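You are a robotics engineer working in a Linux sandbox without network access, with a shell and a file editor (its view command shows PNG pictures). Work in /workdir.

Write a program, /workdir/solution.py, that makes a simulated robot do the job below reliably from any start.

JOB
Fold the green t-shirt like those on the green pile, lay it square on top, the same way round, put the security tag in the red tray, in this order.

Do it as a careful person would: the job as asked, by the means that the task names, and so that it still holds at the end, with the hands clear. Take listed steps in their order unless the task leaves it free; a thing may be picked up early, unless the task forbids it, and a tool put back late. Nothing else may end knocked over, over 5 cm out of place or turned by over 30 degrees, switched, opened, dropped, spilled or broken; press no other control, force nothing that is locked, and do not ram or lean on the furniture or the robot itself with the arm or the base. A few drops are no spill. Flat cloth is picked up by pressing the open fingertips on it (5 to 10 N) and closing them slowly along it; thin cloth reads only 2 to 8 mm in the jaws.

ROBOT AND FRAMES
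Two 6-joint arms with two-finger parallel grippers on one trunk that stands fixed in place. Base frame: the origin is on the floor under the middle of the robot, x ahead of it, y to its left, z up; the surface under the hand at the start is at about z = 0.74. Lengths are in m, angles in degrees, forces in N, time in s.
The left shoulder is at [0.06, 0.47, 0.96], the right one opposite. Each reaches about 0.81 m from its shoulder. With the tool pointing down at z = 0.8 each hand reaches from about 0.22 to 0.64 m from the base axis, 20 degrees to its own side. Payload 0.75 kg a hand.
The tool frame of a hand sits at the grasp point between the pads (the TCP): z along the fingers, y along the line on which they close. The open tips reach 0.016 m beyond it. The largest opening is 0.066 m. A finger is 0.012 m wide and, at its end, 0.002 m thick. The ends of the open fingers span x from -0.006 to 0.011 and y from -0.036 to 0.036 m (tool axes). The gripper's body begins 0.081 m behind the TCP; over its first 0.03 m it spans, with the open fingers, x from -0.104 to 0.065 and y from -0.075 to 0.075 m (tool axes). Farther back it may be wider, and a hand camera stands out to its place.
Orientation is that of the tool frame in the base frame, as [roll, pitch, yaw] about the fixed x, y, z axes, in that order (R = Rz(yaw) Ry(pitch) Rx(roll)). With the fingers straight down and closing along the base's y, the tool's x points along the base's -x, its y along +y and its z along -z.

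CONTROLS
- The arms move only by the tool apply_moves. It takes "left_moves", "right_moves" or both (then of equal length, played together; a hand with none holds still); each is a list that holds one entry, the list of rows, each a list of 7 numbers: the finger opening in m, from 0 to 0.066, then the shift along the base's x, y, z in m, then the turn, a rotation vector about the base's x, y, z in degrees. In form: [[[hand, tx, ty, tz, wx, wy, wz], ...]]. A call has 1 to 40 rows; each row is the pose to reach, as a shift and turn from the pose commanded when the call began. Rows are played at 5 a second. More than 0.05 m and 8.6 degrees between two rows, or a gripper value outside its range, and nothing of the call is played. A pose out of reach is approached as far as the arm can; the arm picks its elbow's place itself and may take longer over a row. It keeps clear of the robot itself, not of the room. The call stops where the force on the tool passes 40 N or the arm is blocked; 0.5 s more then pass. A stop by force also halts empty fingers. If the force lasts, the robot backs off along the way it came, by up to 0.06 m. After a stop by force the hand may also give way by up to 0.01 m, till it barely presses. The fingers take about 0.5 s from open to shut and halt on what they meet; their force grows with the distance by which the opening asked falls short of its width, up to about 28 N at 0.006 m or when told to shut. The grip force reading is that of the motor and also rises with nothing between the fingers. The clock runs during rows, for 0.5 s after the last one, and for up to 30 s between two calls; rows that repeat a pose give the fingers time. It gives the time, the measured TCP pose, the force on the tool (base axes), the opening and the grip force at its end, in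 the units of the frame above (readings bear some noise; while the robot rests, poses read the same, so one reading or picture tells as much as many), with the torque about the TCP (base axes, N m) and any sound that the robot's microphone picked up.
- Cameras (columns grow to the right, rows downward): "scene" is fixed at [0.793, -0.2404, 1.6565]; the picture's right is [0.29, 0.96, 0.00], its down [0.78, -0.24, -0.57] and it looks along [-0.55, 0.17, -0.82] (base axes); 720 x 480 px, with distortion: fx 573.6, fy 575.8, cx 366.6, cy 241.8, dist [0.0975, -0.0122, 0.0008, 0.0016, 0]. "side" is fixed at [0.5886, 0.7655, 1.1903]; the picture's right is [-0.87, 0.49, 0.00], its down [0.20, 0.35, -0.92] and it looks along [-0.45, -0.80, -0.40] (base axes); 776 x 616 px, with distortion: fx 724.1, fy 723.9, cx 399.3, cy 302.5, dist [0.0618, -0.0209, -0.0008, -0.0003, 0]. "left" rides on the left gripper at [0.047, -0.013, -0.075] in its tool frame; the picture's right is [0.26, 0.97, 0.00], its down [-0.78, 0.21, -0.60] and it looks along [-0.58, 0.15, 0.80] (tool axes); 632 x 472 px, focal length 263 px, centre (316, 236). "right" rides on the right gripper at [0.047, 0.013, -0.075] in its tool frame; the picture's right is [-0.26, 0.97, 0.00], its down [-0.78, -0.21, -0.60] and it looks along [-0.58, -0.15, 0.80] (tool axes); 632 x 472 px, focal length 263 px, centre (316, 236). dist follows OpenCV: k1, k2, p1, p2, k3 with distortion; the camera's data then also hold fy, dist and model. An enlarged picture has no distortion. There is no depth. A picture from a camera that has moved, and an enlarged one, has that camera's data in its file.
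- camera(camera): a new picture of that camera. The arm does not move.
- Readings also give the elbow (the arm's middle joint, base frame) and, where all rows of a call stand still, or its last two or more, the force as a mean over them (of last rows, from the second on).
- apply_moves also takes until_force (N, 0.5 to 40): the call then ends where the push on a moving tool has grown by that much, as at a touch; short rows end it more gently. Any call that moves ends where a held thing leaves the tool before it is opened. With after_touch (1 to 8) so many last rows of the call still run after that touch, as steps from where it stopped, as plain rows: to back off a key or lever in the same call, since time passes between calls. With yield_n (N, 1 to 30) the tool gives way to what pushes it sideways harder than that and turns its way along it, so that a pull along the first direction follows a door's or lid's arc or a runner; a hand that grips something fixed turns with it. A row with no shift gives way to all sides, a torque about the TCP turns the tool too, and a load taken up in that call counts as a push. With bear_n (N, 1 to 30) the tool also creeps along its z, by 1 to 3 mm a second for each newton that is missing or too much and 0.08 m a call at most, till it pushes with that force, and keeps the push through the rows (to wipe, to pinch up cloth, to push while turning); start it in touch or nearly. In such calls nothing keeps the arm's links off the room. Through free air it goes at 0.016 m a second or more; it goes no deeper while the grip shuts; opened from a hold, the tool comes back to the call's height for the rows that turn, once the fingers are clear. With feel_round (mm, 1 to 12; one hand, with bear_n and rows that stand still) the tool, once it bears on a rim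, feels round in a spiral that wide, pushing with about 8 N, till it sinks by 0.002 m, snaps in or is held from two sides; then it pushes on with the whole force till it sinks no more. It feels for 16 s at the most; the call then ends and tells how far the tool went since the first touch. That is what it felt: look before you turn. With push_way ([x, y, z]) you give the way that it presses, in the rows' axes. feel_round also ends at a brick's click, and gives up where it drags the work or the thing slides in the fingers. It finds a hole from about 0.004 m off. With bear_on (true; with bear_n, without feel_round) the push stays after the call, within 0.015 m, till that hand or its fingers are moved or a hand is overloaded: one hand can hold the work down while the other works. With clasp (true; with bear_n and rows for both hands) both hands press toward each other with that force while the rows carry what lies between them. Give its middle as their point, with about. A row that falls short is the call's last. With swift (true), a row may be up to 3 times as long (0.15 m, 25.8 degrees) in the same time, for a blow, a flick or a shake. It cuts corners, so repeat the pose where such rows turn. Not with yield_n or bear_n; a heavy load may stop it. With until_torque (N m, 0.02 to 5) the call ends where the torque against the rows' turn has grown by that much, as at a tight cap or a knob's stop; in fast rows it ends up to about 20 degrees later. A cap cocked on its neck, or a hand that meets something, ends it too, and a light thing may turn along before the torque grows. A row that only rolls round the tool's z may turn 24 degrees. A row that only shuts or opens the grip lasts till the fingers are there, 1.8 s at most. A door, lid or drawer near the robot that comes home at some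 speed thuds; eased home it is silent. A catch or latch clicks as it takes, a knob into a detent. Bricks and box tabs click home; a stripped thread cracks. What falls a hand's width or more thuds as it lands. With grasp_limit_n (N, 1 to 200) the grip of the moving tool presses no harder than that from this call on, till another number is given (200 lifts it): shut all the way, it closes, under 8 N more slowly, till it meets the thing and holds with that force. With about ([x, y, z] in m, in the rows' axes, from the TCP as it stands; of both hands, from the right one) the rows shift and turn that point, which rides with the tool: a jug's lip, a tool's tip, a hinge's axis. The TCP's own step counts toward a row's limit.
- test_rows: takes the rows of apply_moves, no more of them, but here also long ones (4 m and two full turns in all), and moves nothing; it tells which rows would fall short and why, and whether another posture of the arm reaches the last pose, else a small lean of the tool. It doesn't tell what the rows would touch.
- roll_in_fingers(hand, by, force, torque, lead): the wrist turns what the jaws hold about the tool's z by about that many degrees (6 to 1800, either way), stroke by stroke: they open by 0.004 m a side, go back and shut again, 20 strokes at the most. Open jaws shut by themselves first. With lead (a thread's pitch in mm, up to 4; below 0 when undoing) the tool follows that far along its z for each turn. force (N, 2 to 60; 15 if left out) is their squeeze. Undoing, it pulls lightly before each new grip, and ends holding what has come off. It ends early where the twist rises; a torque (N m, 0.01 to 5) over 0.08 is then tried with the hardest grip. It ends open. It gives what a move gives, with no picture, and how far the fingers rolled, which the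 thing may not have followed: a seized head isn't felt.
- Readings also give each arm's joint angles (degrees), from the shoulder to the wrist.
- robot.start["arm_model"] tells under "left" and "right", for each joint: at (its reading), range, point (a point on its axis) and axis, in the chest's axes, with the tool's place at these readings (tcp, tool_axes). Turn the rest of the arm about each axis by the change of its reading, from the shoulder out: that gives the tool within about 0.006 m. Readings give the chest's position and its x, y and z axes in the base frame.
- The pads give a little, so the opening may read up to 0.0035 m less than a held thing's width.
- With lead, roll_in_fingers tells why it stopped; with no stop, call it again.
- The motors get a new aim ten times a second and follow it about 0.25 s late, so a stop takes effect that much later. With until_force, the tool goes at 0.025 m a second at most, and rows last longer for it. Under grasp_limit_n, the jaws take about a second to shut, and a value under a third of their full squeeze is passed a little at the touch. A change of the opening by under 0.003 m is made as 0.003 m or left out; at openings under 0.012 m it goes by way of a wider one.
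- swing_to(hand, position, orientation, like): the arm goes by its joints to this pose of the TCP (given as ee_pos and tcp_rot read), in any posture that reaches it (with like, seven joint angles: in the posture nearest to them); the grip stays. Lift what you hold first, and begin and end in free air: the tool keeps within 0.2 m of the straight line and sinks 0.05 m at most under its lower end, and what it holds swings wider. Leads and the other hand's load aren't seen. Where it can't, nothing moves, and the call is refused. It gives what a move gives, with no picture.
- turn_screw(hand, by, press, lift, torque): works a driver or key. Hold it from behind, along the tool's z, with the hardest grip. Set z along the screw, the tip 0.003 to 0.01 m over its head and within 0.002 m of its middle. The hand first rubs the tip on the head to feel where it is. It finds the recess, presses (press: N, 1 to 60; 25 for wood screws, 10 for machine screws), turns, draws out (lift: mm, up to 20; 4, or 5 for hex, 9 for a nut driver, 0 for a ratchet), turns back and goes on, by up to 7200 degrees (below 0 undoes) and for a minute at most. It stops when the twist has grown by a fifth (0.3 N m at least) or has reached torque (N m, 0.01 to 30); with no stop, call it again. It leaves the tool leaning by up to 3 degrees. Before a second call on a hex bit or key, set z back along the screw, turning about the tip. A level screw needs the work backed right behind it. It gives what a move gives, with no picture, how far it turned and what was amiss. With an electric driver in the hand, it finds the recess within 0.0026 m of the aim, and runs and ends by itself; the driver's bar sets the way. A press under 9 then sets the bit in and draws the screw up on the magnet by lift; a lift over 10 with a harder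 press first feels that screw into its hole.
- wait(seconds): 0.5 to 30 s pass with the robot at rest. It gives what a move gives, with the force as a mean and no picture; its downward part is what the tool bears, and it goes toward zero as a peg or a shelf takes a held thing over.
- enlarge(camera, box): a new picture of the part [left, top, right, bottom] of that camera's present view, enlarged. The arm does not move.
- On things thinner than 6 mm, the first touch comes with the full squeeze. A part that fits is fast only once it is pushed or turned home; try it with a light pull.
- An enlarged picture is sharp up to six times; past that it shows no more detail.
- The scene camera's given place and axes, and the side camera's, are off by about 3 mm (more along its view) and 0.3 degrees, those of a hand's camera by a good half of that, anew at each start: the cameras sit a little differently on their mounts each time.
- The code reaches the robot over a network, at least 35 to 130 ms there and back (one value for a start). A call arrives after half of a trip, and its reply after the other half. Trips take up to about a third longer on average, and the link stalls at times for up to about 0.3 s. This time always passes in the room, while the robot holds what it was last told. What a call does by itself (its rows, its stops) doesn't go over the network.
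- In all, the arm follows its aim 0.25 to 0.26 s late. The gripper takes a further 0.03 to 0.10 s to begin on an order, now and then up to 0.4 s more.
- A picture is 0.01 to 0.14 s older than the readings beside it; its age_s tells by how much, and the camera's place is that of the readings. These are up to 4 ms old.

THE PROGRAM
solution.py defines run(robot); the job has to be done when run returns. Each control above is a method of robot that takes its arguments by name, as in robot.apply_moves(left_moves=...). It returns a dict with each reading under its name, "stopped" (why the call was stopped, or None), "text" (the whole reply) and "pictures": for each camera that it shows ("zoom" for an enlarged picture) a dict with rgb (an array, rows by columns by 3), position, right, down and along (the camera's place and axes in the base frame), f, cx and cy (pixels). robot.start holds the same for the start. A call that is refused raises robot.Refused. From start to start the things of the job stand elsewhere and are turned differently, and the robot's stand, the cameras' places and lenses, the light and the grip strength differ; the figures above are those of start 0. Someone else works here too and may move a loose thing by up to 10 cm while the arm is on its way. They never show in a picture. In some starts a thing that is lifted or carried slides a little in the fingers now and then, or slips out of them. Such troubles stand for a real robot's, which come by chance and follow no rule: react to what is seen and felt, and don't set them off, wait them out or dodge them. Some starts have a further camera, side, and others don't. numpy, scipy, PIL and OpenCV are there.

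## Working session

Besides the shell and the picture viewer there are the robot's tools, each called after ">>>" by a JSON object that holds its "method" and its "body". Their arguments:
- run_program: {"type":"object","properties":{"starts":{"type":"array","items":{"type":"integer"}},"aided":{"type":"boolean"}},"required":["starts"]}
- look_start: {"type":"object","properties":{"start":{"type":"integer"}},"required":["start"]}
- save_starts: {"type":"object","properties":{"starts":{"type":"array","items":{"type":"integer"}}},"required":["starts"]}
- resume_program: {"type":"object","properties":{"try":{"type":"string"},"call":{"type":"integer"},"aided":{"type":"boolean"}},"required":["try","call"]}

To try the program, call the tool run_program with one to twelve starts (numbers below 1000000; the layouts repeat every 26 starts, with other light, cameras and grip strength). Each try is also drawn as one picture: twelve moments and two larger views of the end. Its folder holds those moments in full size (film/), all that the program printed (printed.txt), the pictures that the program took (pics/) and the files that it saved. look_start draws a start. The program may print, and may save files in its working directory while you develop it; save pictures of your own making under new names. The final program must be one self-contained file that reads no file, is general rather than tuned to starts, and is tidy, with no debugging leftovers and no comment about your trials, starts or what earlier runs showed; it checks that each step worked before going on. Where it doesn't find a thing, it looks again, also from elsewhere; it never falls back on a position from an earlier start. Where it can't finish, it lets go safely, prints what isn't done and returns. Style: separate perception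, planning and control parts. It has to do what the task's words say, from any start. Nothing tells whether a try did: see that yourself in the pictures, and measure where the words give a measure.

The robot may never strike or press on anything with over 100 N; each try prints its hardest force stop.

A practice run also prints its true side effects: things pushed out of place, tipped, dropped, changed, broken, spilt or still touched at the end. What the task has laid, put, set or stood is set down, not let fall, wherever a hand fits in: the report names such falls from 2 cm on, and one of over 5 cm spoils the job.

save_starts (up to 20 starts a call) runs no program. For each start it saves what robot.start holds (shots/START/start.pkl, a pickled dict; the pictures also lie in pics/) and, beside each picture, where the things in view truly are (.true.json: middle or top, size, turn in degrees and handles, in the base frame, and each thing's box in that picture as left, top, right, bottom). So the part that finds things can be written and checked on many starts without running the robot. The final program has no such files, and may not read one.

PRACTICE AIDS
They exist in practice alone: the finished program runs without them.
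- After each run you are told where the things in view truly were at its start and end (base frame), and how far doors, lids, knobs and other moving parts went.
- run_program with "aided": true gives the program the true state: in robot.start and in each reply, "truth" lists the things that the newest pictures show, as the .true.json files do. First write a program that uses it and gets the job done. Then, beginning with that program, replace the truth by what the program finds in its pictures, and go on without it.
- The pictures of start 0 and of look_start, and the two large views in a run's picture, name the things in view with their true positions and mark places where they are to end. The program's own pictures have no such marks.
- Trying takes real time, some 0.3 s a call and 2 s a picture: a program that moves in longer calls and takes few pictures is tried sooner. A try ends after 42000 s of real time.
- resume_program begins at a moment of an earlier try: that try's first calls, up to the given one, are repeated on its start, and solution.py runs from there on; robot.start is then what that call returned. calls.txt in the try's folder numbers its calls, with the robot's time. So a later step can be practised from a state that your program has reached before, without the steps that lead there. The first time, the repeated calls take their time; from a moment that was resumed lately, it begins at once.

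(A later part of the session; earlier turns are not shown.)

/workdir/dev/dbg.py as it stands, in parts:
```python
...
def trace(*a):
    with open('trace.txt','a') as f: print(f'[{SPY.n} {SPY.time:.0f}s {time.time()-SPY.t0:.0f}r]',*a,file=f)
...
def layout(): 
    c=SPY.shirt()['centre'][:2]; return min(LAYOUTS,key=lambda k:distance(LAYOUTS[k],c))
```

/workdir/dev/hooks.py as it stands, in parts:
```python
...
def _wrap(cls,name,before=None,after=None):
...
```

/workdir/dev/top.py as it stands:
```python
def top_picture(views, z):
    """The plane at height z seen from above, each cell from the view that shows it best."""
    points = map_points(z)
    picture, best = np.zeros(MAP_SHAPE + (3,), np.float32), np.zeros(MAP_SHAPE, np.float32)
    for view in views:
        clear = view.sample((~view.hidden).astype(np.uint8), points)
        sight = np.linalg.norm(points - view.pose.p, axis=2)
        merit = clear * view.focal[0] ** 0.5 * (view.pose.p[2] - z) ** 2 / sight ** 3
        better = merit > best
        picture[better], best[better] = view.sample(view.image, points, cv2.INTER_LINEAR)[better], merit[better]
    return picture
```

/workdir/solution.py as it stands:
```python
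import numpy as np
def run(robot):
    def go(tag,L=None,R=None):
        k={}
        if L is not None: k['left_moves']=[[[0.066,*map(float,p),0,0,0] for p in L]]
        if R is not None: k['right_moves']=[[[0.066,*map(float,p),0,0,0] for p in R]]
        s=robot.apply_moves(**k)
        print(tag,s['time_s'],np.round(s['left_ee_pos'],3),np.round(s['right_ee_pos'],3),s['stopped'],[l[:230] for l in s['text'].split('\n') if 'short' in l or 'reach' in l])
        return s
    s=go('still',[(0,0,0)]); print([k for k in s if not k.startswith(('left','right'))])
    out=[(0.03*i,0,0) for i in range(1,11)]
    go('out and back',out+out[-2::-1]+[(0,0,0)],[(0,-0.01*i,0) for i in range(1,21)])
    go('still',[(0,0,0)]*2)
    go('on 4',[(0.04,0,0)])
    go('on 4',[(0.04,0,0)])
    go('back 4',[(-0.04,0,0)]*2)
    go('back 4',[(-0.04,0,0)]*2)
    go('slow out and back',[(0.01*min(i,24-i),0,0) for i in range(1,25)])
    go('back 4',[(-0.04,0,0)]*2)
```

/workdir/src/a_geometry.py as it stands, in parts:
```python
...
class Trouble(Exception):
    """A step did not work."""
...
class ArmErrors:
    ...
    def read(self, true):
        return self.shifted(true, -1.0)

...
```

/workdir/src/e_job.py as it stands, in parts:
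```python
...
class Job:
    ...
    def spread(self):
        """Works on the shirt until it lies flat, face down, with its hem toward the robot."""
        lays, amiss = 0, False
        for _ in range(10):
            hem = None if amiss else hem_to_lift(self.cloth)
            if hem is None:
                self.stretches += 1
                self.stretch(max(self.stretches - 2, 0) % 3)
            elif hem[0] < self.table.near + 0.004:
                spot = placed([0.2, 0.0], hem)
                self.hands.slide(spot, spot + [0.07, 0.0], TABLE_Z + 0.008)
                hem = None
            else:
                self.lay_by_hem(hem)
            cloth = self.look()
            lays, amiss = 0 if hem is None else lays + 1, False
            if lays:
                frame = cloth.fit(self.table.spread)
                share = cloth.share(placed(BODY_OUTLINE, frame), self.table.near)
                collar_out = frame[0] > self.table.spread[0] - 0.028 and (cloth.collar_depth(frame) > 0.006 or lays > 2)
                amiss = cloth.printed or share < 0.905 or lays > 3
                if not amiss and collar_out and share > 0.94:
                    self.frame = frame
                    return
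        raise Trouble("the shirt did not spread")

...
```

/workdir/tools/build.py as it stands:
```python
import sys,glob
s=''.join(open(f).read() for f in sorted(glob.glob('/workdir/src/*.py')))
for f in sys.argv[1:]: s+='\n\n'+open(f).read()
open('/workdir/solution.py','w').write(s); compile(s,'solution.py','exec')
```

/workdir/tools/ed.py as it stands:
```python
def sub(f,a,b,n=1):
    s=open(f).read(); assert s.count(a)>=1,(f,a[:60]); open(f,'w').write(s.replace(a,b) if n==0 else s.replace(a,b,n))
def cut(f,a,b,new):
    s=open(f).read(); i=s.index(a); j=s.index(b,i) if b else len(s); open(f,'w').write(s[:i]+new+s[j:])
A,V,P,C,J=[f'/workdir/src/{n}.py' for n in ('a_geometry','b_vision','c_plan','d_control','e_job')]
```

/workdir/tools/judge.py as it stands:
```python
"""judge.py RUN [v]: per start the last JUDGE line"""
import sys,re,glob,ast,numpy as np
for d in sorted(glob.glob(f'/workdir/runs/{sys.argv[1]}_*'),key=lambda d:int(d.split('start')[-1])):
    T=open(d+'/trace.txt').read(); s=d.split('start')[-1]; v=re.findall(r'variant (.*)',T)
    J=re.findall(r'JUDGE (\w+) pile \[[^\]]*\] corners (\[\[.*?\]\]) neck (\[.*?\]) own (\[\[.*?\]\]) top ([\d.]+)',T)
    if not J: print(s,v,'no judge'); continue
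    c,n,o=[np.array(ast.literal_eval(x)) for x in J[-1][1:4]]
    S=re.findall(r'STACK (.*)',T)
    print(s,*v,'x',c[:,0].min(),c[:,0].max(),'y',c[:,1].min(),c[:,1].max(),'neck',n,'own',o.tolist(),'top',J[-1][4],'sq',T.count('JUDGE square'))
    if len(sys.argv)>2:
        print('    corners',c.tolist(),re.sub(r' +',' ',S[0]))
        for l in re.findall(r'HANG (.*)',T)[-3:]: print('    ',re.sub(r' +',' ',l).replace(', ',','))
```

```bash
cd /workdir && cat > /tmp/e3.py <<'EOF'
exec(open('/workdir/tools/ed.py').read())
sub(J,'if not amiss and collar_out and share > 0.94:','if not amiss and collar_out and (share > 0.94 or lays > 1):')
EOF
python3 /tmp/e3.py; cat > dev/force.py <<'EOF'
FORCE=[None]
def _lay(J,*a):
    if FORCE[0] is None: FORCE[0]={1:'fold_half',6:'turn_round',9:'fold_half',13:'lay_on_pile'}.get(layout(),''); trace('variant',FORCE[0])
_wrap(Job,'survey',before=_lay)
def _force(name):
    def b(J,*a,**k):
        if FORCE[0]==name and not getattr(J,'anew',0): raise Trouble('forced')
    return b
for _n in ('fold_half','turn_round','lay_on_pile'): _wrap(Job,_n,before=_force(_n))
_wrap(Job,'begin_anew',before=lambda J:setattr(J,'anew',1))
EOF
python3 tools/build.py dev/top.py dev/dbg.py dev/hooks.py && (timeout 550 python3 tools/mock.py 3 2>&1 | tail -5; grep -c . /tmp/mock/3/trace.txt; grep "==\|LETGO\|Error" /tmp/mock/3/trace.txt | cut -c1-100 | tr '\n' ' ')
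```

```text
ok 358.4000000000003
133
[31 26s 13r] == tray [39 38s 13r] == tag [46 52s 13r] == stretch [66 84s 14r] == flat [79 103s 14r] == side [115 154s 15r] == half [128 171s 15r] == turn [148 204s 15r] == drape [169 249s 16r] == square [181 265s 16r] == back [199 315s 16r] == tray [207 326s 16r] == tag [214 343s 16r] == tag 
```

```bash
cd /workdir && python3 tools/build.py dev/top.py dev/dbg.py dev/hooks.py dev/force.py && python3 -c "import ast;ast.parse(open('solution.py').read())"
```

```text
(no output)
```

>>> {"method": "run_program", "body": {"starts": [157,162,163,165,169,170,171,175,176,177,180,181], "aided": true}}

```text
start 157: the program ran to its end; ended at 939 s after 566 calls; force stops 1, the hardest at 40 N; side effects: none; picture: runs/026_start157/film.png
truly, at the start (base frame, m): green t-shirt middle [0.404, 0.125, 0.768], its own corners (two of the hem, then the upper outer ends) [[0.428, 0.051, 0.742], [0.361, 0.121, 0.741], [0.486, 0.154, 0.741], [0.453, 0.122, 0.776]], the middle of its top edge [0.447, 0.133, 0.769], 22% lying open; security tag middle [0.366, -0.263, 0.751], turned 178.0 degrees; red tray top [0.413, 0.339, 0.744], turned 103.0 degrees; red tray middle [0.413, 0.339, 0.755], turned -77.0 degrees; folded green t-shirt middle [0.603, -0.305, 0.792], turned -116.0 degrees; folded green t-shirt middle [0.601, -0.309, 0.771], turned -115.0 degrees; folded blue t-shirt middle [0.79, 0.535, 0.812], turned -90.0 degrees; folded blue t-shirt middle [0.793, 0.539, 0.791], turned -89.0 degrees; folded green t-shirt middle [0.608, -0.305, 0.75], turned -118.0 degrees; folded blue t-shirt middle [0.787, 0.541, 0.771], turned -90.0 degrees
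truly, at the end (base frame, m): green t-shirt middle [0.566, -0.301, 0.814], its own corners (two of the hem, then the upper outer ends) [[0.655, -0.32, 0.816], [0.526, -0.382, 0.784], [0.567, -0.36, 0.804], [0.634, -0.306, 0.815]], the middle of its top edge [0.668, -0.379, 0.804], 30% lying open; security tag middle [0.415, 0.338, 0.755], turned 175.0 degrees; red tray top [0.415, 0.34, 0.744], turned 103.0 degrees; red tray middle [0.415, 0.34, 0.755], turned -77.0 degrees; folded green t-shirt middle [0.604, -0.308, 0.792], turned -117.0 degrees; folded green t-shirt middle [0.599, -0.309, 0.771], turned -115.0 degrees; folded green t-shirt middle [0.606, -0.304, 0.75], turned -117.0 degrees
Not done: lay it square on the pile

start 162: the program ran to its end; ended at 1941 s after 971 calls; force stops 0; side effects: none; picture: runs/026_start162/film.png
truly, at the start (base frame, m): green t-shirt middle [0.47, 0.168, 0.768], its own corners (two of the hem, then the upper outer ends) [[0.502, 0.097, 0.742], [0.428, 0.158, 0.741], [0.548, 0.205, 0.741], [0.52, 0.169, 0.776]], the middle of its top edge [0.512, 0.18, 0.769], 22% lying open; security tag middle [0.277, -0.376, 0.751], turned -47.0 degrees; red tray top [0.494, 0.425, 0.744], turned 79.0 degrees; folded green t-shirt middle [0.559, -0.206, 0.792], turned -71.0 degrees; folded green t-shirt middle [0.565, -0.213, 0.771], turned -70.0 degrees; folded green t-shirt middle [0.569, -0.203, 0.75], turned -72.0 degrees; red tray middle [0.494, 0.425, 0.755], turned -101.0 degrees
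truly, at the end (base frame, m): green t-shirt middle [0.506, 0.062, 0.758], its own corners (two of the hem, then the upper outer ends) [[0.425, -0.013, 0.75], [0.484, -0.005, 0.742], [0.463, -0.061, 0.741], [0.449, 0.302, 0.75]], the middle of its top edge [0.456, 0.053, 0.775], 34% lying open; security tag middle [0.296, -0.455, 0.751], turned -46.0 degrees; red tray top [0.494, 0.426, 0.744], turned 79.0 degrees; folded green t-shirt middle [0.559, -0.212, 0.792], turned -71.0 degrees; red tray middle [0.494, 0.426, 0.755], turned -101.0 degrees; folded green t-shirt middle [0.565, -0.219, 0.771], turned -70.0 degrees; folded green t-shirt middle [0.568, -0.21, 0.75], turned -73.0 degrees
Stopped: the shirt could not be pinched
Not done: fold the shirt; lay it square on the pile; put the tag in the tray

start 163: the program ran to its end; ended at 507 s after 302 calls; force stops 0; side effects: none; picture: runs/026_start163/film.png
truly, at the start (base frame, m): green t-shirt middle [0.425, -0.085, 0.768], its own corners (two of the hem, then the upper outer ends) [[0.463, -0.153, 0.742], [0.385, -0.098, 0.741], [0.501, -0.042, 0.741], [0.475, -0.08, 0.776]], the middle of its top edge [0.467, -0.069, 0.769], 22% lying open; security tag middle [0.281, -0.292, 0.751], turned 52.0 degrees; red tray top [0.403, 0.283, 0.744], turned 98.0 degrees; red tray middle [0.403, 0.283, 0.755], turned -82.0 degrees; folded green t-shirt middle [0.5, -0.465, 0.792], turned -74.0 degrees; folded green t-shirt middle [0.507, -0.469, 0.771], turned -73.0 degrees; folded green t-shirt middle [0.51, -0.46, 0.75], turned -75.0 degrees
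truly, at the end (base frame, m): green t-shirt middle [0.462, -0.461, 0.82], its own corners (two of the hem, then the upper outer ends) [[0.532, -0.423, 0.809], [0.528, -0.476, 0.806], [0.526, -0.433, 0.829], [0.461, -0.403, 0.813]], the middle of its top edge [0.586, -0.453, 0.804], 28% lying open; security tag middle [0.401, 0.278, 0.755], turned 45.0 degrees; red tray top [0.399, 0.283, 0.744], turned 99.0 degrees; folded green t-shirt middle [0.481, -0.46, 0.792], turned -80.0 degrees; folded green t-shirt middle [0.488, -0.456, 0.771], turned -78.0 degrees; red tray middle [0.399, 0.283, 0.755], turned -81.0 degrees; folded green t-shirt middle [0.492, -0.45, 0.75], turned -80.0 degrees

start 165: the program ran to its end; ended at 845 s after 522 calls; force stops 0; side effects: none; picture: runs/026_start165/film.png
truly, at the start (base frame, m): green t-shirt middle [0.513, -0.209, 0.768], its own corners (two of the hem, then the upper outer ends) [[0.574, -0.258, 0.742], [0.48, -0.236, 0.741], [0.567, -0.141, 0.741], [0.557, -0.186, 0.776]], the middle of its top edge [0.546, -0.179, 0.769], 22% lying open; security tag middle [0.321, -0.506, 0.751], turned 34.0 degrees; red tray top [0.386, 0.109, 0.744], turned 84.0 degrees; red tray middle [0.386, 0.109, 0.755], turned -96.0 degrees; folded green t-shirt middle [0.564, -0.502, 0.792], turned -110.0 degrees; folded green t-shirt middle [0.564, -0.511, 0.771], turned -109.0 degrees
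truly, at the end (base frame, m): green t-shirt middle [0.532, -0.495, 0.82], its own corners (two of the hem, then the upper outer ends) [[0.61, -0.446, 0.804], [0.541, -0.556, 0.805], [0.577, -0.564, 0.805], [0.573, -0.497, 0.803]], the middle of its top edge [0.659, -0.536, 0.804], 29% lying open; security tag middle [0.389, 0.104, 0.755], turned 34.0 degrees; red tray top [0.39, 0.11, 0.744], turned 85.0 degrees; folded green t-shirt middle [0.55, -0.503, 0.792], turned -110.0 degrees; folded green t-shirt middle [0.55, -0.508, 0.771], turned -106.0 degrees; folded green t-shirt middle [0.554, -0.502, 0.75], turned -109.0 degrees; red tray middle [0.39, 0.11, 0.755], turned -95.0 degrees

start 169: the program ran to its end; ended at 817 s after 492 calls; force stops 0; side effects: none; picture: runs/026_start169/film.png
truly, at the start (base frame, m): green t-shirt middle [0.483, -0.13, 0.768], its own corners (two of the hem, then the upper outer ends) [[0.53, -0.193, 0.742], [0.444, -0.148, 0.741], [0.552, -0.077, 0.741], [0.531, -0.118, 0.776]], the middle of its top edge [0.522, -0.109, 0.769], 22% lying open; security tag middle [0.268, -0.407, 0.751], turned 156.0 degrees; red tray top [0.484, 0.155, 0.744], turned 72.0 degrees; folded green t-shirt middle [0.586, -0.432, 0.792], turned -101.0 degrees; folded green t-shirt middle [0.588, -0.447, 0.771], turned -100.0 degrees; folded green t-shirt middle [0.594, -0.44, 0.75], turned -103.0 degrees; red tray middle [0.484, 0.155, 0.755], turned -108.0 degrees
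truly, at the end (base frame, m): green t-shirt middle [0.572, -0.439, 0.818], its own corners (two of the hem, then the upper outer ends) [[0.625, -0.393, 0.815], [0.606, -0.512, 0.805], [0.627, -0.469, 0.803], [0.609, -0.426, 0.806]], the middle of its top edge [0.695, -0.491, 0.802], 30% lying open; security tag middle [0.489, 0.149, 0.755], turned 152.0 degrees; red tray top [0.488, 0.154, 0.744], turned 72.0 degrees; folded green t-shirt middle [0.587, -0.442, 0.792], turned -105.0 degrees; folded green t-shirt middle [0.591, -0.447, 0.771], turned -102.0 degrees; folded green t-shirt middle [0.596, -0.439, 0.75], turned -104.0 degrees; red tray middle [0.488, 0.154, 0.755], turned -108.0 degrees

start 170: the program ran to its end; ended at 521 s after 329 calls; force stops 0; side effects: none; picture: runs/026_start170/film.png
truly, at the start (base frame, m): green t-shirt middle [0.418, -0.068, 0.768], its own corners (two of the hem, then the upper outer ends) [[0.484, -0.108, 0.742], [0.389, -0.099, 0.741], [0.462, 0.008, 0.741], [0.458, -0.038, 0.776]], the middle of its top edge [0.446, -0.033, 0.769], 22% lying open; security tag middle [0.351, -0.372, 0.751], turned -168.0 degrees; red tray top [0.377, 0.199, 0.744], turned 127.0 degrees; red tray middle [0.377, 0.199, 0.755], turned -53.0 degrees
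truly, at the end (base frame, m): green t-shirt middle [0.503, -0.486, 0.817], its own corners (two of the hem, then the upper outer ends) [[0.555, -0.43, 0.804], [0.551, -0.552, 0.804], [0.543, -0.441, 0.829], [0.536, -0.429, 0.822]], the middle of its top edge [0.636, -0.458, 0.804], 30% lying open; security tag middle [0.388, 0.201, 0.755], turned -168.0 degrees; red tray top [0.387, 0.2, 0.744], turned 127.0 degrees; folded green t-shirt middle [0.528, -0.482, 0.792], turned -77.0 degrees; folded green t-shirt middle [0.53, -0.478, 0.771], turned -77.0 degrees; red tray middle [0.387, 0.2, 0.755], turned -53.0 degrees; folded green t-shirt middle [0.533, -0.472, 0.75], turned -79.0 degrees

start 171: the program ran to its end; ended at 598 s after 353 calls; force stops 0; side effects: none; picture: runs/026_start171/film.png
truly, at the start (base frame, m): green t-shirt middle [0.604, -0.102, 0.768], its own corners (two of the hem, then the upper outer ends) [[0.662, -0.154, 0.742], [0.569, -0.127, 0.741], [0.662, -0.036, 0.741], [0.649, -0.081, 0.776]], the middle of its top edge [0.638, -0.073, 0.769], 22% lying open; security tag middle [0.505, -0.375, 0.751], turned -74.0 degrees; red tray top [0.475, 0.246, 0.744], turned 72.0 degrees; red tray middle [0.475, 0.246, 0.755], turned -108.0 degrees; folded green t-shirt middle [0.594, -0.578, 0.792], turned -111.0 degrees; folded green t-shirt middle [0.594, -0.585, 0.771], turned -110.0 degrees
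truly, at the end (base frame, m): green t-shirt middle [0.567, -0.579, 0.817], its own corners (two of the hem, then the upper outer ends) [[0.644, -0.582, 0.813], [0.596, -0.668, 0.807], [0.581, -0.584, 0.819], [0.618, -0.6, 0.807]], the middle of its top edge [0.689, -0.629, 0.802], 29% lying open; security tag middle [0.481, 0.241, 0.755], turned -73.0 degrees; red tray top [0.482, 0.246, 0.744], turned 72.0 degrees; red tray middle [0.482, 0.246, 0.755], turned -108.0 degrees; folded green t-shirt middle [0.583, -0.583, 0.792], turned -114.0 degrees; folded green t-shirt middle [0.583, -0.584, 0.771], turned -112.0 degrees; folded green t-shirt middle [0.587, -0.579, 0.75], turned -114.0 degrees

start 175: the program ran to its end; ended at 567 s after 326 calls; force stops 1, the hardest at 44 N; side effects: none; picture: runs/026_start175/film.png
truly, at the start (base frame, m): green t-shirt middle [0.457, -0.089, 0.768], its own corners (two of the hem, then the upper outer ends) [[0.514, -0.142, 0.742], [0.422, -0.113, 0.741], [0.516, -0.025, 0.741], [0.503, -0.069, 0.776]], the middle of its top edge [0.492, -0.061, 0.769], 22% lying open; security tag middle [0.284, -0.275, 0.751], turned -111.0 degrees; red tray top [0.374, 0.262, 0.744], turned 120.0 degrees; red tray middle [0.374, 0.262, 0.755], turned -60.0 degrees; folded green t-shirt middle [0.58, -0.378, 0.792], turned -108.0 degrees; folded green t-shirt middle [0.58, -0.388, 0.771], turned -107.0 degrees; folded green t-shirt middle [0.587, -0.382, 0.75], turned -110.0 degrees
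truly, at the end (base frame, m): green t-shirt middle [0.545, -0.369, 0.817], its own corners (two of the hem, then the upper outer ends) [[0.625, -0.36, 0.808], [0.553, -0.436, 0.804], [0.616, -0.326, 0.824], [0.589, -0.35, 0.812]], the middle of its top edge [0.673, -0.404, 0.804], 29% lying open; security tag middle [0.383, 0.26, 0.755], turned -109.0 degrees; red tray top [0.385, 0.262, 0.744], turned 120.0 degrees; red tray middle [0.385, 0.262, 0.755], turned -60.0 degrees; folded green t-shirt middle [0.566, -0.375, 0.792], turned -104.0 degrees; folded green t-shirt middle [0.565, -0.385, 0.771], turned -102.0 degrees; folded green t-shirt middle [0.571, -0.378, 0.75], turned -104.0 degrees

start 176: the program ran to its end; ended at 566 s after 331 calls; force stops 0; side effects: gt pile was pushed out of place; picture: runs/026_start176/film.png
truly, at the start (base frame, m): green t-shirt middle [0.509, 0.153, 0.768], its own corners (two of the hem, then the upper outer ends) [[0.574, 0.109, 0.742], [0.479, 0.124, 0.741], [0.557, 0.226, 0.741], [0.551, 0.18, 0.776]], the middle of its top edge [0.539, 0.186, 0.769], 22% lying open; security tag middle [0.408, -0.153, 0.751], turned 160.0 degrees; red tray top [0.377, 0.383, 0.744], turned 60.0 degrees; red tray middle [0.377, 0.383, 0.755], turned -120.0 degrees
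truly, at the end (base frame, m): green t-shirt middle [0.592, -0.179, 0.803], its own corners (two of the hem, then the upper outer ends) [[0.661, -0.124, 0.818], [0.632, -0.268, 0.752], [0.597, -0.172, 0.809], [0.643, -0.189, 0.805]], the middle of its top edge [0.713, -0.216, 0.804], 26% lying open; security tag middle [0.382, 0.374, 0.755], turned 160.0 degrees; red tray top [0.38, 0.382, 0.744], turned 60.0 degrees; red tray middle [0.38, 0.382, 0.755], turned -120.0 degrees

start 177: the program ran to its end; ended at 523 s after 309 calls; force stops 0; side effects: none; picture: runs/026_start177/film.png
truly, at the start (base frame, m): green t-shirt middle [0.495, 0.029, 0.768], its own corners (two of the hem, then the upper outer ends) [[0.561, -0.012, 0.742], [0.465, -0.001, 0.741], [0.541, 0.103, 0.741], [0.536, 0.058, 0.777]], the middle of its top edge [0.524, 0.063, 0.769], 22% lying open; security tag middle [0.343, -0.251, 0.751], turned -153.0 degrees; red tray top [0.335, 0.282, 0.744], turned 106.0 degrees; red tray middle [0.335, 0.282, 0.755], turned -74.0 degrees; folded green t-shirt middle [0.557, -0.39, 0.792], turned -115.0 degrees; folded green t-shirt middle [0.555, -0.394, 0.771], turned -114.0 degrees; folded green t-shirt middle [0.563, -0.39, 0.75], turned -117.0 degrees
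truly, at the end (base frame, m): green t-shirt middle [0.539, -0.375, 0.819], its own corners (two of the hem, then the upper outer ends) [[0.619, -0.387, 0.808], [0.565, -0.457, 0.81], [0.594, -0.366, 0.828], [0.615, -0.355, 0.82]], the middle of its top edge [0.662, -0.423, 0.804], 28% lying open; security tag middle [0.342, 0.273, 0.755], turned -153.0 degrees; red tray top [0.34, 0.282, 0.744], turned 106.0 degrees; red tray middle [0.34, 0.282, 0.755], turned -74.0 degrees; folded green t-shirt middle [0.557, -0.393, 0.792], turned -114.0 degrees; folded green t-shirt middle [0.558, -0.396, 0.771], turned -110.0 degrees; folded green t-shirt middle [0.564, -0.39, 0.75], turned -111.0 degrees

start 180: the program ran to its end; ended at 472 s after 280 calls; force stops 0; side effects: none; picture: runs/026_start180/film.png
truly, at the start (base frame, m): green t-shirt middle [0.452, 0.067, 0.768], its own corners (two of the hem, then the upper outer ends) [[0.49, -0.001, 0.742], [0.412, 0.055, 0.741], [0.528, 0.11, 0.741], [0.502, 0.073, 0.777]], the middle of its top edge [0.494, 0.083, 0.769], 22% lying open; security tag middle [0.257, -0.436, 0.751], turned -49.0 degrees; red tray top [0.371, 0.301, 0.744], turned 87.0 degrees; folded green t-shirt middle [0.452, -0.36, 0.792], turned -61.0 degrees; folded green t-shirt middle [0.458, -0.369, 0.771], turned -60.0 degrees; folded green t-shirt middle [0.46, -0.361, 0.75], turned -63.0 degrees; red tray middle [0.371, 0.301, 0.755], turned -93.0 degrees
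truly, at the end (base frame, m): green t-shirt middle [0.417, -0.351, 0.82], its own corners (two of the hem, then the upper outer ends) [[0.456, -0.262, 0.813], [0.474, -0.396, 0.806], [0.454, -0.329, 0.806], [0.438, -0.29, 0.818]], the middle of its top edge [0.543, -0.308, 0.804], 30% lying open; security tag middle [0.375, 0.307, 0.755], turned 25.0 degrees; red tray top [0.377, 0.304, 0.744], turned 88.0 degrees; folded green t-shirt middle [0.441, -0.351, 0.792], turned -68.0 degrees; folded green t-shirt middle [0.448, -0.354, 0.771], turned -66.0 degrees; red tray middle [0.377, 0.304, 0.755], turned -92.0 degrees; folded green t-shirt middle [0.451, -0.344, 0.75], turned -69.0 degrees

start 181: the program ran to its end; ended at 560 s after 338 calls; force stops 0; side effects: none; picture: runs/026_start181/film.png
truly, at the start (base frame, m): green t-shirt middle [0.445, 0.061, 0.768], its own corners (two of the hem, then the upper outer ends) [[0.504, 0.011, 0.742], [0.411, 0.036, 0.741], [0.5, 0.129, 0.741], [0.489, 0.084, 0.776]], the middle of its top edge [0.478, 0.091, 0.769], 22% lying open; security tag middle [0.318, -0.341, 0.751], turned 46.0 degrees; red tray top [0.385, 0.256, 0.744], turned 126.0 degrees; red tray middle [0.385, 0.256, 0.755], turned -54.0 degrees; folded green t-shirt middle [0.524, -0.429, 0.792], turned -118.0 degrees; folded green t-shirt middle [0.522, -0.432, 0.771], turned -116.0 degrees
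truly, at the end (base frame, m): green t-shirt middle [0.495, -0.403, 0.819], its own corners (two of the hem, then the upper outer ends) [[0.603, -0.401, 0.807], [0.522, -0.48, 0.808], [0.532, -0.433, 0.814], [0.57, -0.384, 0.823]], the middle of its top edge [0.599, -0.475, 0.804], 28% lying open; security tag middle [0.392, 0.255, 0.755], turned 139.0 degrees; red tray top [0.393, 0.258, 0.744], turned 127.0 degrees; folded green t-shirt middle [0.511, -0.42, 0.792], turned -120.0 degrees; folded green t-shirt middle [0.51, -0.418, 0.771], turned -117.0 degrees; red tray middle [0.393, 0.258, 0.755], turned -53.0 degrees; folded green t-shirt middle [0.516, -0.414, 0.75], turned -119.0 degrees
```

```bash
cd /workdir && python3 tools/judge.py 026 | cut -c1-200; python3 tools/corn.py 026 | cut -c1-220; cat > tools/path.sh <<'EOF'
for d in /workdir/runs/$1_*; do echo -n "$(basename $d | sed 's/.*_start//'):"; grep -o "== \(fetch\|stretch\|flat\|side\|half\|turn\|drape\)" $d/trace.txt | awk '{printf "%s", ($2=="fetch"?"F":$2=="stretch"?"S":$2=="flat"?"l":$2=="side"?"|":$2=="half"?"h":$2=="turn"?"t":"d")}'; echo -n "  "; done; echo
grep "LETGO\|STOP" /workdir/runs/$1_*/trace.txt | grep -v "LETGO.*measured one" | sed 's/.*_start//; s/.trace.txt//; s/<run_path>.Trouble//; s/(the readings.*stop)//; s/; the commanded.*//' | cut -c1-170
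EOF
bash tools/path.sh 026; python3 tools/onpile.py 026 ends 230
```

```text
157 fold_half x -134 102 y -84 83 neck [ 89 -34] own [[51, 12], [-36, -101], [-9, -63], [26, 15]] top 0.841 sq 2
162 ['turn_round'] no judge
163  x -112 111 y -99 87 neck [105 -11] own [[57, 28], [44, -24], [49, 19], [-10, 60]] top 0.844 sq 0
165 fold_half x -121 108 y -82 96 neck [114   6] own [[37, 74], [10, -53], [46, -48], [20, 14]] top 0.85 sq 0
169 lay_on_pile x -107 113 y -99 91 neck [117 -19] own [[24, 57], [36, -63], [46, -16], [17, 21]] top 0.848 sq 0
170  x -129 104 y -91 88 neck [111  -1] own [[38, 45], [7, -73], [24, 37], [20, 50]] top 0.843 sq 0
171  x -113 119 y -98 85 neck [116   1] own [[55, 26], [46, -72], [-1, -2], [39, -1]] top 0.84 sq 0
175  x -122 111 y -82 89 neck [111  -2] own [[54, 29], [2, -62], [37, 60], [16, 30]] top 0.846 sq 0
176  x -153 71 y -117 50 neck [ 61 -67] own [[-2, 18], [-13, -129], [-60, -38], [-12, -49]] top 0.84 sq 0
177  x -116 119 y -78 98 neck [108  15] own [[54, 31], [33, -55], [23, 40], [38, 58]] top 0.842 sq 0
180  x -114 108 y -79 96 neck [111   2] own [[47, 77], [14, -54], [20, 16], [20, 58]] top 0.849 sq 0
181  x -117 114 y -89 99 neck [104  -4] own [[70, 62], [40, -46], [25, -1], [33, 61]] top 0.851 sq 0
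157:Sl|lSFl|hhhtd  162:Sl|hSSFSFSSSSlSSFSFSSSFSSFSlSFSSFlSSFlSSFSSSlSFSF  163:Sl|htd  165:SFll|llSFSl|htd  169:SFl|htSSSl|htd  170:Sll|htd  171:SFl|htd  175:Sl|hhtd  176:Sl|htd  177:Sll|htd  180:Sl|htd  181:Sl|htd  
157:[175 299s 2730r] LETGO : forced
157:[182 305s 2736r] LETGO : forced
157:[189 311s 2743r] LETGO : forced
157:[190 313s 2745r] LETGO : forced
157:[347 576s 4456r] LETGO : the shirt could not be pinched
157:[372 609s 4516r] STOP apply_moves stopped in row 4 (left hand): the force on the tool passed its limit at 40 N 
162:[173 272s 2481r] LETGO : forced
162:[253 434s 4081r] LETGO : the shirt could not be pinched
162:[397 751s 5481r] LETGO : the shirt could not be pinched
162:[499 965s 6430r] LETGO : the shirt could not be pinched
162:[500 967s 6436r] LETGO : the shirt could not be pinched
162:[754 1478s 8728r] LETGO : the shirt did not spread
162:[922 1846s 10379r] LETGO : the shirt could not be pinched
162:[951 1910s 10681r] LETGO : the shirt could not be pinched
162:[952 1912s 10690r] LETGO : the shirt could not be pinched
162:[970 1939s 10718r] LETGO : the shirt could not be pinched
165:[177 282s 2655r] LETGO : forced
165:[184 288s 2661r] LETGO : forced
165:[191 294s 2667r] LETGO : forced
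165:[192 296s 2669r] LETGO : forced
165:[263 428s 3750r] LETGO : the shirt could not be pinched
169:[177 286s 2848r] LETGO : forced
175:[167 290s 2545r] STOP apply_moves stopped in row 4 (left hand): the force on the tool passed its limit at 44 N Traceback (most recent call last):
  File "/workdir/tools/corn.py", line 10, in <module>
    a=T.split('== half')[0]; f=fl(re.findall(r'strip \[(.*?)\]',a)[-1]); o=[sf(p,f) for p in own(a,'seen')]
                                  ~~~~~~~~~~~~~~~~~~~~~~~~~~~~~~~~^^^^
IndexError: list index out of range
```

View /workdir/view/a.png

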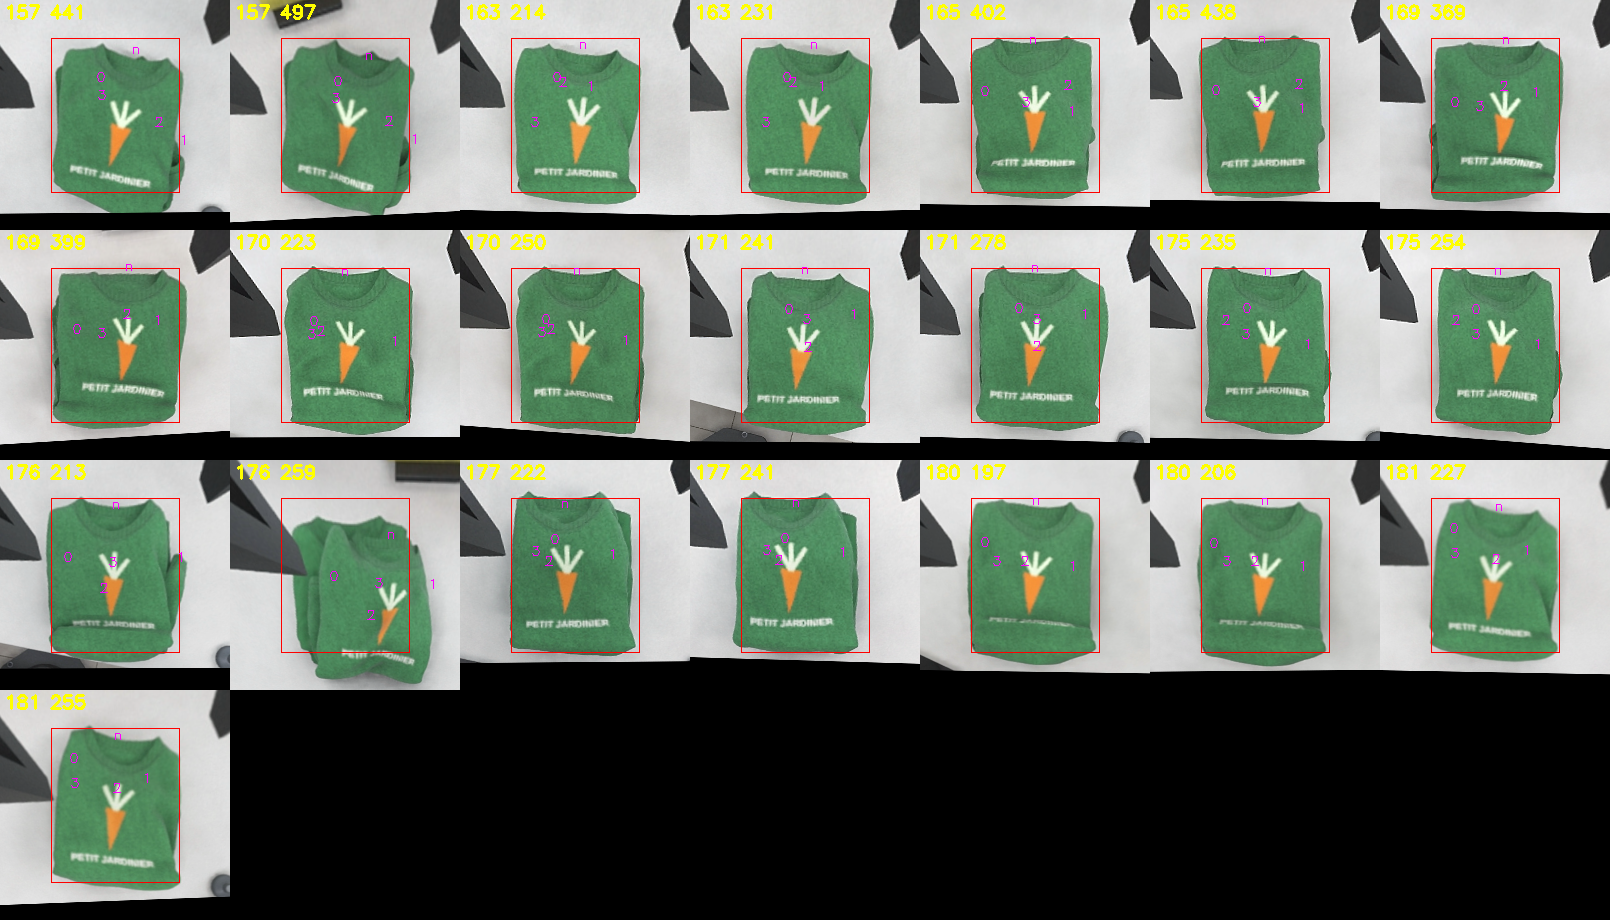

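```bash
cd /workdir && f() { grep -v "^      own" runs/026_start$1/trace.txt | sed 's/ \+/ /g; s/ [0-9]*s [0-9]*r\]/]/' ; }; f 176 | grep -A45 -m1 "== drape" | grep -v "box\|FAR\|seen" | cut -c1-230 | sed "s/, ('red tr.*//; s/('securi[^)]*), //"; f 176 | grep -m1 "cal "; for s in 175 157; do f $s | grep -B3 -A6 "STOP" | grep -v "fit\|seen\|FAR" | cut -c1-200; done
```

```text
[187] == drape
[187] dock [ 0.412 -0.17 10. ]
[187] slide [ 0.632 -0.353 -8. ] [ 0.403 -0.162] 0.802 19.44
[191] slid l[0.329 0.399 1.064] w65.7/0 Fz1.9 r[ 0.398 -0.167 0.88 ] w65.7/0 Fz-5.0 
[195] pile [ 0.412 -0.166 11. ] 0.8
[195] true [('folded', [0.408, -0.169, 0.792], -79.0)
[198] pinch left [0.513 0.149 0.74 ] -126 25 right [0.427 0.034 0.74 ] 54 25
[200] pinched True l[0.513 0.149 0.748] w6.8/16 Fz8.2 r[0.424 0.039 0.749] w7.2/17 Fz8.7 
[201] carried l[ 0.545 -0.067 1.023] w6.5/16 Fz-3.6 r[ 0.579 -0.207 1.024] w6.5/16 Fz-4.2 
[202] HANG {'hands': [[150, 72, 221], [156, -72, 222]], 'neck': [157, -8, 12], 'own': [[129, 43, 66], [122, -68, 57], [154, 17, 144], [127, -22, 105]], 'corners': [[104, 95, 76], [99, -92, 75], [160, -86, 202], [150, 92, 217]], 't
[204] carried l[ 0.316 -0.109 0.826] w6.5/15 Fz4.0 r[ 0.338 -0.254 0.824] w6.5/15 Fz4.1 
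[209] pile [ 0.424 -0.162 9. ] 0.834
[209] true [('folded', [0.408, -0.169, 0.792], -79.0)
[213] JUDGE drape pile [ 0.408 -0.169 11. ] corners [[-111, 94], [-119, -78], [118, -54], [97, 100]] neck [105, 0] own [[26, 70], [27, -96], [-20, 18], [19, 4]] top 0.847 open 0.31
[213] STACK [ 0.013 0.002 -2. ] collar -0.002 over [-0.003 0.006 0.018 0.013] h 0.834
[213] == square
[213] == back
[213] pushplan [ 0.412 -0.166 11. ] -> [ 0.57 -0.105 -9. ] goal [ 0.638 -0.198 -8. ]
[213] push [ 0.275 -0.221 0.769] [ 0.447 -0.114 0.768]
[219] pushed l[0.331 0.4 1.062] w66.1/0 Fz3.7 r[ 0.422 -0.113 0.863] w65.7/0 Fz-5.3 
[223] pile [ 0.576 -0.118 -13. ] 0.831
[223] true [('securi', [0.318, -0.401, 0.751], 160.0)
[223] JUDGE back pile [ 0.571 -0.12 -14. ] corners [[-116, -77], [118, -55], [99, 100], [-121, 93]] neck [106, 0] own [[27, 71], [28, -96], [-20, 18], [19, 5]] top 0.848 open 0.31
[223] STACK [ 0.013 0.002 -2. ] collar -0.002 over [-0.006 0.005 0.018 0.015] h 0.831
[223] pushplan [ 0.576 -0.118 -13. ] -> [ 0.647 -0.178 -8. ] goal [ 0.638 -0.198 -8. ]
[223] push [ 0.442 -0.041 0.768] [ 0.534 -0.117 0.768]
[229] pushed l[0.329 0.4 1.06 ] w66.1/0 Fz2.9 r[ 0.509 -0.112 0.866] w65.7/0 Fz-5.8 
[233] pile [ 0.666 -0.151 2. ] 0.831
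[233] true [('securi', [0.318, -0.401, 0.751], 160.0)
[233] JUDGE back pile [ 0.66 -0.155 2. ] corners [[-119, 94], [-117, -76], [118, -56], [100, 99]] neck [106, -2] own [[27, 71], [28, -96], [-19, 19], [20, 4]] top 0.848 open 0.31
[233] STACK [ 0.013 0.002 -2. ] collar -0.002 over [-0.01 0.005 0.031 0.015] h 0.831
[233] pushplan [ 0.666 -0.151 2. ] -> [ 0.661 -0.137 -8. ] goal [ 0.638 -0.198 -8. ]
[233] push [ 0.625 -0.281 0.768] [ 0.603 -0.23 0.768]
[239] pushed l[0.329 0.4 1.06 ] w66.1/0 Fz0.6 r[ 0.596 -0.253 0.864] w65.7/0 Fz-5.0 
[243] pile [ 0.666 -0.141 -6. ] 0.834
[243] true [('securi', [0.318, -0.401, 0.751], 160.0)
[243] JUDGE back pile [ 0.661 -0.142 -7. ] corners [[-115, -78], [120, -55], [100, 100], [-120, 93]] neck [107, -1] own [[27, 71], [28, -96], [-19, 18], [20, 4]] top 0.848 open 0.31
[243] STACK [ 0.013 0.002 -2. ] collar -0.002 over [-0.008 0.005 0.025 0.01 ] h 0.834
[243] pushplan [ 0.666 -0.141 -6. ] -> None goal [ 0.638 -0.198 -8. ]
[243] slide [ 0.666 -0.141 -6. ] [ 0.632 -0.209] 0.802 -2.16
[247] slid l[0.329 0.4 1.06 ] w66.1/0 Fz-1.1 r[ 0.62 -0.213 0.881] w65.7/0 Fz-4.6 
[251] pile [ 0.646 -0.198 -23. ] 0.802
[33] cal 4.87 edges 0.278 0.736 place [0.72 0.015 0. ] pile [ 0.638 -0.198 -8. ] tray [ 0.383 0.379 52.599] tag [ 0.412 -0.153 3.475]
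[162] == half
[162] strip [ 0.694 0.008 -1.032] [0.161 0.163 0.163 0.165 0.168 0.159 0.155 0.152 0.143]
[166] pinch left [0.28 0.076 0.74 ] -91 30 right [ 0.27 -0.043 0.74 ] 89 30
[167] STOP apply_moves stopped in row 4 (left hand): the force on the tool passed its limit at 44 N (the readings are from after the stop); the commanded pose is now the measured one
[167] LETGO at 44 N (the readings are from after the stop); the commanded pose is now the measured one
[169] NOTE row 10 (row 10: joint 5 at its end (1 is at the shoulder); short by 0.004 m and 0.0 degrees)
[174] == half
[174] strip [ 0.695 0.008 -0.9 ] [0.161 0.163 0.16 0.165 0.169 0.159 0.155 0.151 0.145]
[367] strip [0.686 0.016 2.496] [0.169 0.169 0.165 0.163 0.163 0.159 0.149 0.141 0.135]
[371] pinch left [0.278 0.055 0.74 ] -88 30 right [ 0.279 -0.064 0.74 ] 92 30
[372] STOP apply_moves stopped in row 4 (left hand): the force on the tool passed its limit at 40 N (the readings are from after the stop); the commanded pose is now the measured one
[372] LETGO at 40 N (the readings are from after the stop); the commanded pose is now the measured one
[379] == half
[379] strip [0.687 0.019 2.937] [0.172 0.173 0.169 0.167 0.168 0.16 0.149 0.141 0.134]
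[383] pinch left [0.272 0.055 0.74 ] -87 30 right [ 0.28 -0.062 0.74 ] 93 30
```

```bash
cd /workdir && grep -h " cal " runs/02[346]_*/trace.txt | awk '{print $5}' | tr '\n' ' '; echo; grep -h " cal " runs/023_start124/trace.txt | sed 's/ \+/ /g'; head -12 runs/026_start176/trace.txt | sed 's/ \+/ /g' | cut -c1-330; for r in 024 026; do for d in runs/${r}_*; do grep -m1 "strip" $d/trace.txt | sed 's/.*\] \[//' | awk '{printf "%s/%s/%s  ", $1,$5,$9}'; done; echo; done; python3 -c "
import cv2,numpy as np,glob
a=[cv2.resize(cv2.imread(f),(316,236),interpolation=cv2.INTER_AREA) for f in sorted(glob.glob('runs/026_start176/pics/*.png'))[:28]]
for i,f in zip(a,sorted(glob.glob('runs/026_start176/pics/*.png'))): cv2.putText(i,f.split('/')[-1],(2,14),0,0.5,(0,0,255),1)
cv2.imwrite('view/a.png',np.vstack([np.hstack(a[i:i+6]) for i in range(2,26,6)]))"
```

```text
0.47 0.42 0.36 0.51 0.82 0.42 0.38 0.45 0.39 0.48 0.41 0.41 0.5 0.48 0.57 0.44 0.36 0.57 0.42 0.4 0.35 0.56 0.36 0.34 0.52 0.36 0.37 0.32 0.4 0.4 0.36 0.33 4.87 0.34 0.4 0.43 
[33 35s 114r] cal 0.39 edges 0.276 0.738 place [0.718 0.015 0. ] pile [ 0.636 -0.198 -8. ] tray [ 0.378 0.382 -29.978] tag [ 0.411 -0.153 0.027]
[0 0s 0r] variant 
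[33 36s 64r] pile [ 0.635 -0.198 -8. ] 0.801
[33 36s 64r] true [('securi', [0.408, -0.153, 0.751], 160.0), ('red tr', [0.377, 0.383, 0.755], -120.0), ('folded', [0.633, -0.2, 0.792], -98.0), ('folded', [0.635, -0.213, 0.771], -97.0), ('folded', [0.641, -0.21, 0.75], -100.0)]
[33 36s 102r] found tray [ 0.383 0.379 52.599]
[33 36s 102r] true [('securi', [0.408, -0.153, 0.751], 160.0), ('red tr', [0.377, 0.383, 0.755], -120.0), ('folded', [0.633, -0.2, 0.792], -98.0), ('folded', [0.635, -0.213, 0.771], -97.0), ('folded', [0.641, -0.21, 0.75], -100.0)]
[33 36s 106r] found tag [ 0.412 -0.153 3.475]
[33 36s 106r] true [('securi', [0.408, -0.153, 0.751], 160.0), ('red tr', [0.377, 0.383, 0.755], -120.0), ('folded', [0.633, -0.2, 0.792], -98.0), ('folded', [0.635, -0.213, 0.771], -97.0), ('folded', [0.641, -0.21, 0.75], -100.0)]
[33 36s 117r] seen l[0.33 0.4 1.063] w66.1/0 Fz3.8 r[ 0.497 -0.326 1.09 ] w66.1/0 Fz3.9 
 own [0.574, 0.109, 0.742] [0.479, 0.124, 0.741] [0.557, 0.226, 0.741] [0.551, 0.18, 0.776] neck [0.539, 0.186, 0.769] open 0.22 top 0.819
[33 36s 117r] cal 4.87 edges 0.278 0.736 place [0.72 0.015 0. ] pile [ 0.638 -0.198 -8. ] tray [ 0.383 0.379 52.599] tag [ 0.412 -0.153 3.475]
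[33 36s 117r] == tray
[35 50s 125r] approached tray [ 0.38 0.382 -29.84 ]
0.165/0.167/0.159]  0.168/0.169/0.177]  0.163/0.174/0.167]  0.157/0.171/0.147]  0.163/0.171/0.169]  0.167/0.171/0.177]  0.169/0.173/0.151]  0.185/0.173/0.165]  0.169/0.167/0.165]  0.159/0.172/0.166]  0.214/0.187/0.152]  0.168/0.159/0.13  
0.167/0.168/0.137]  0.175/0.177/0.163]  0.17/0.167/0.155]  0.169/0.157/0.154]  0.173/0.176/0.162]  0.17/0.168/0.169]  0.163/0.169/0.165]  0.161/0.168/0.143]  0.167/0.176/0.187]  0.161/0.177/0.161]  0.161/0.173/0.163]  0.169/0.173/0.159]  
```

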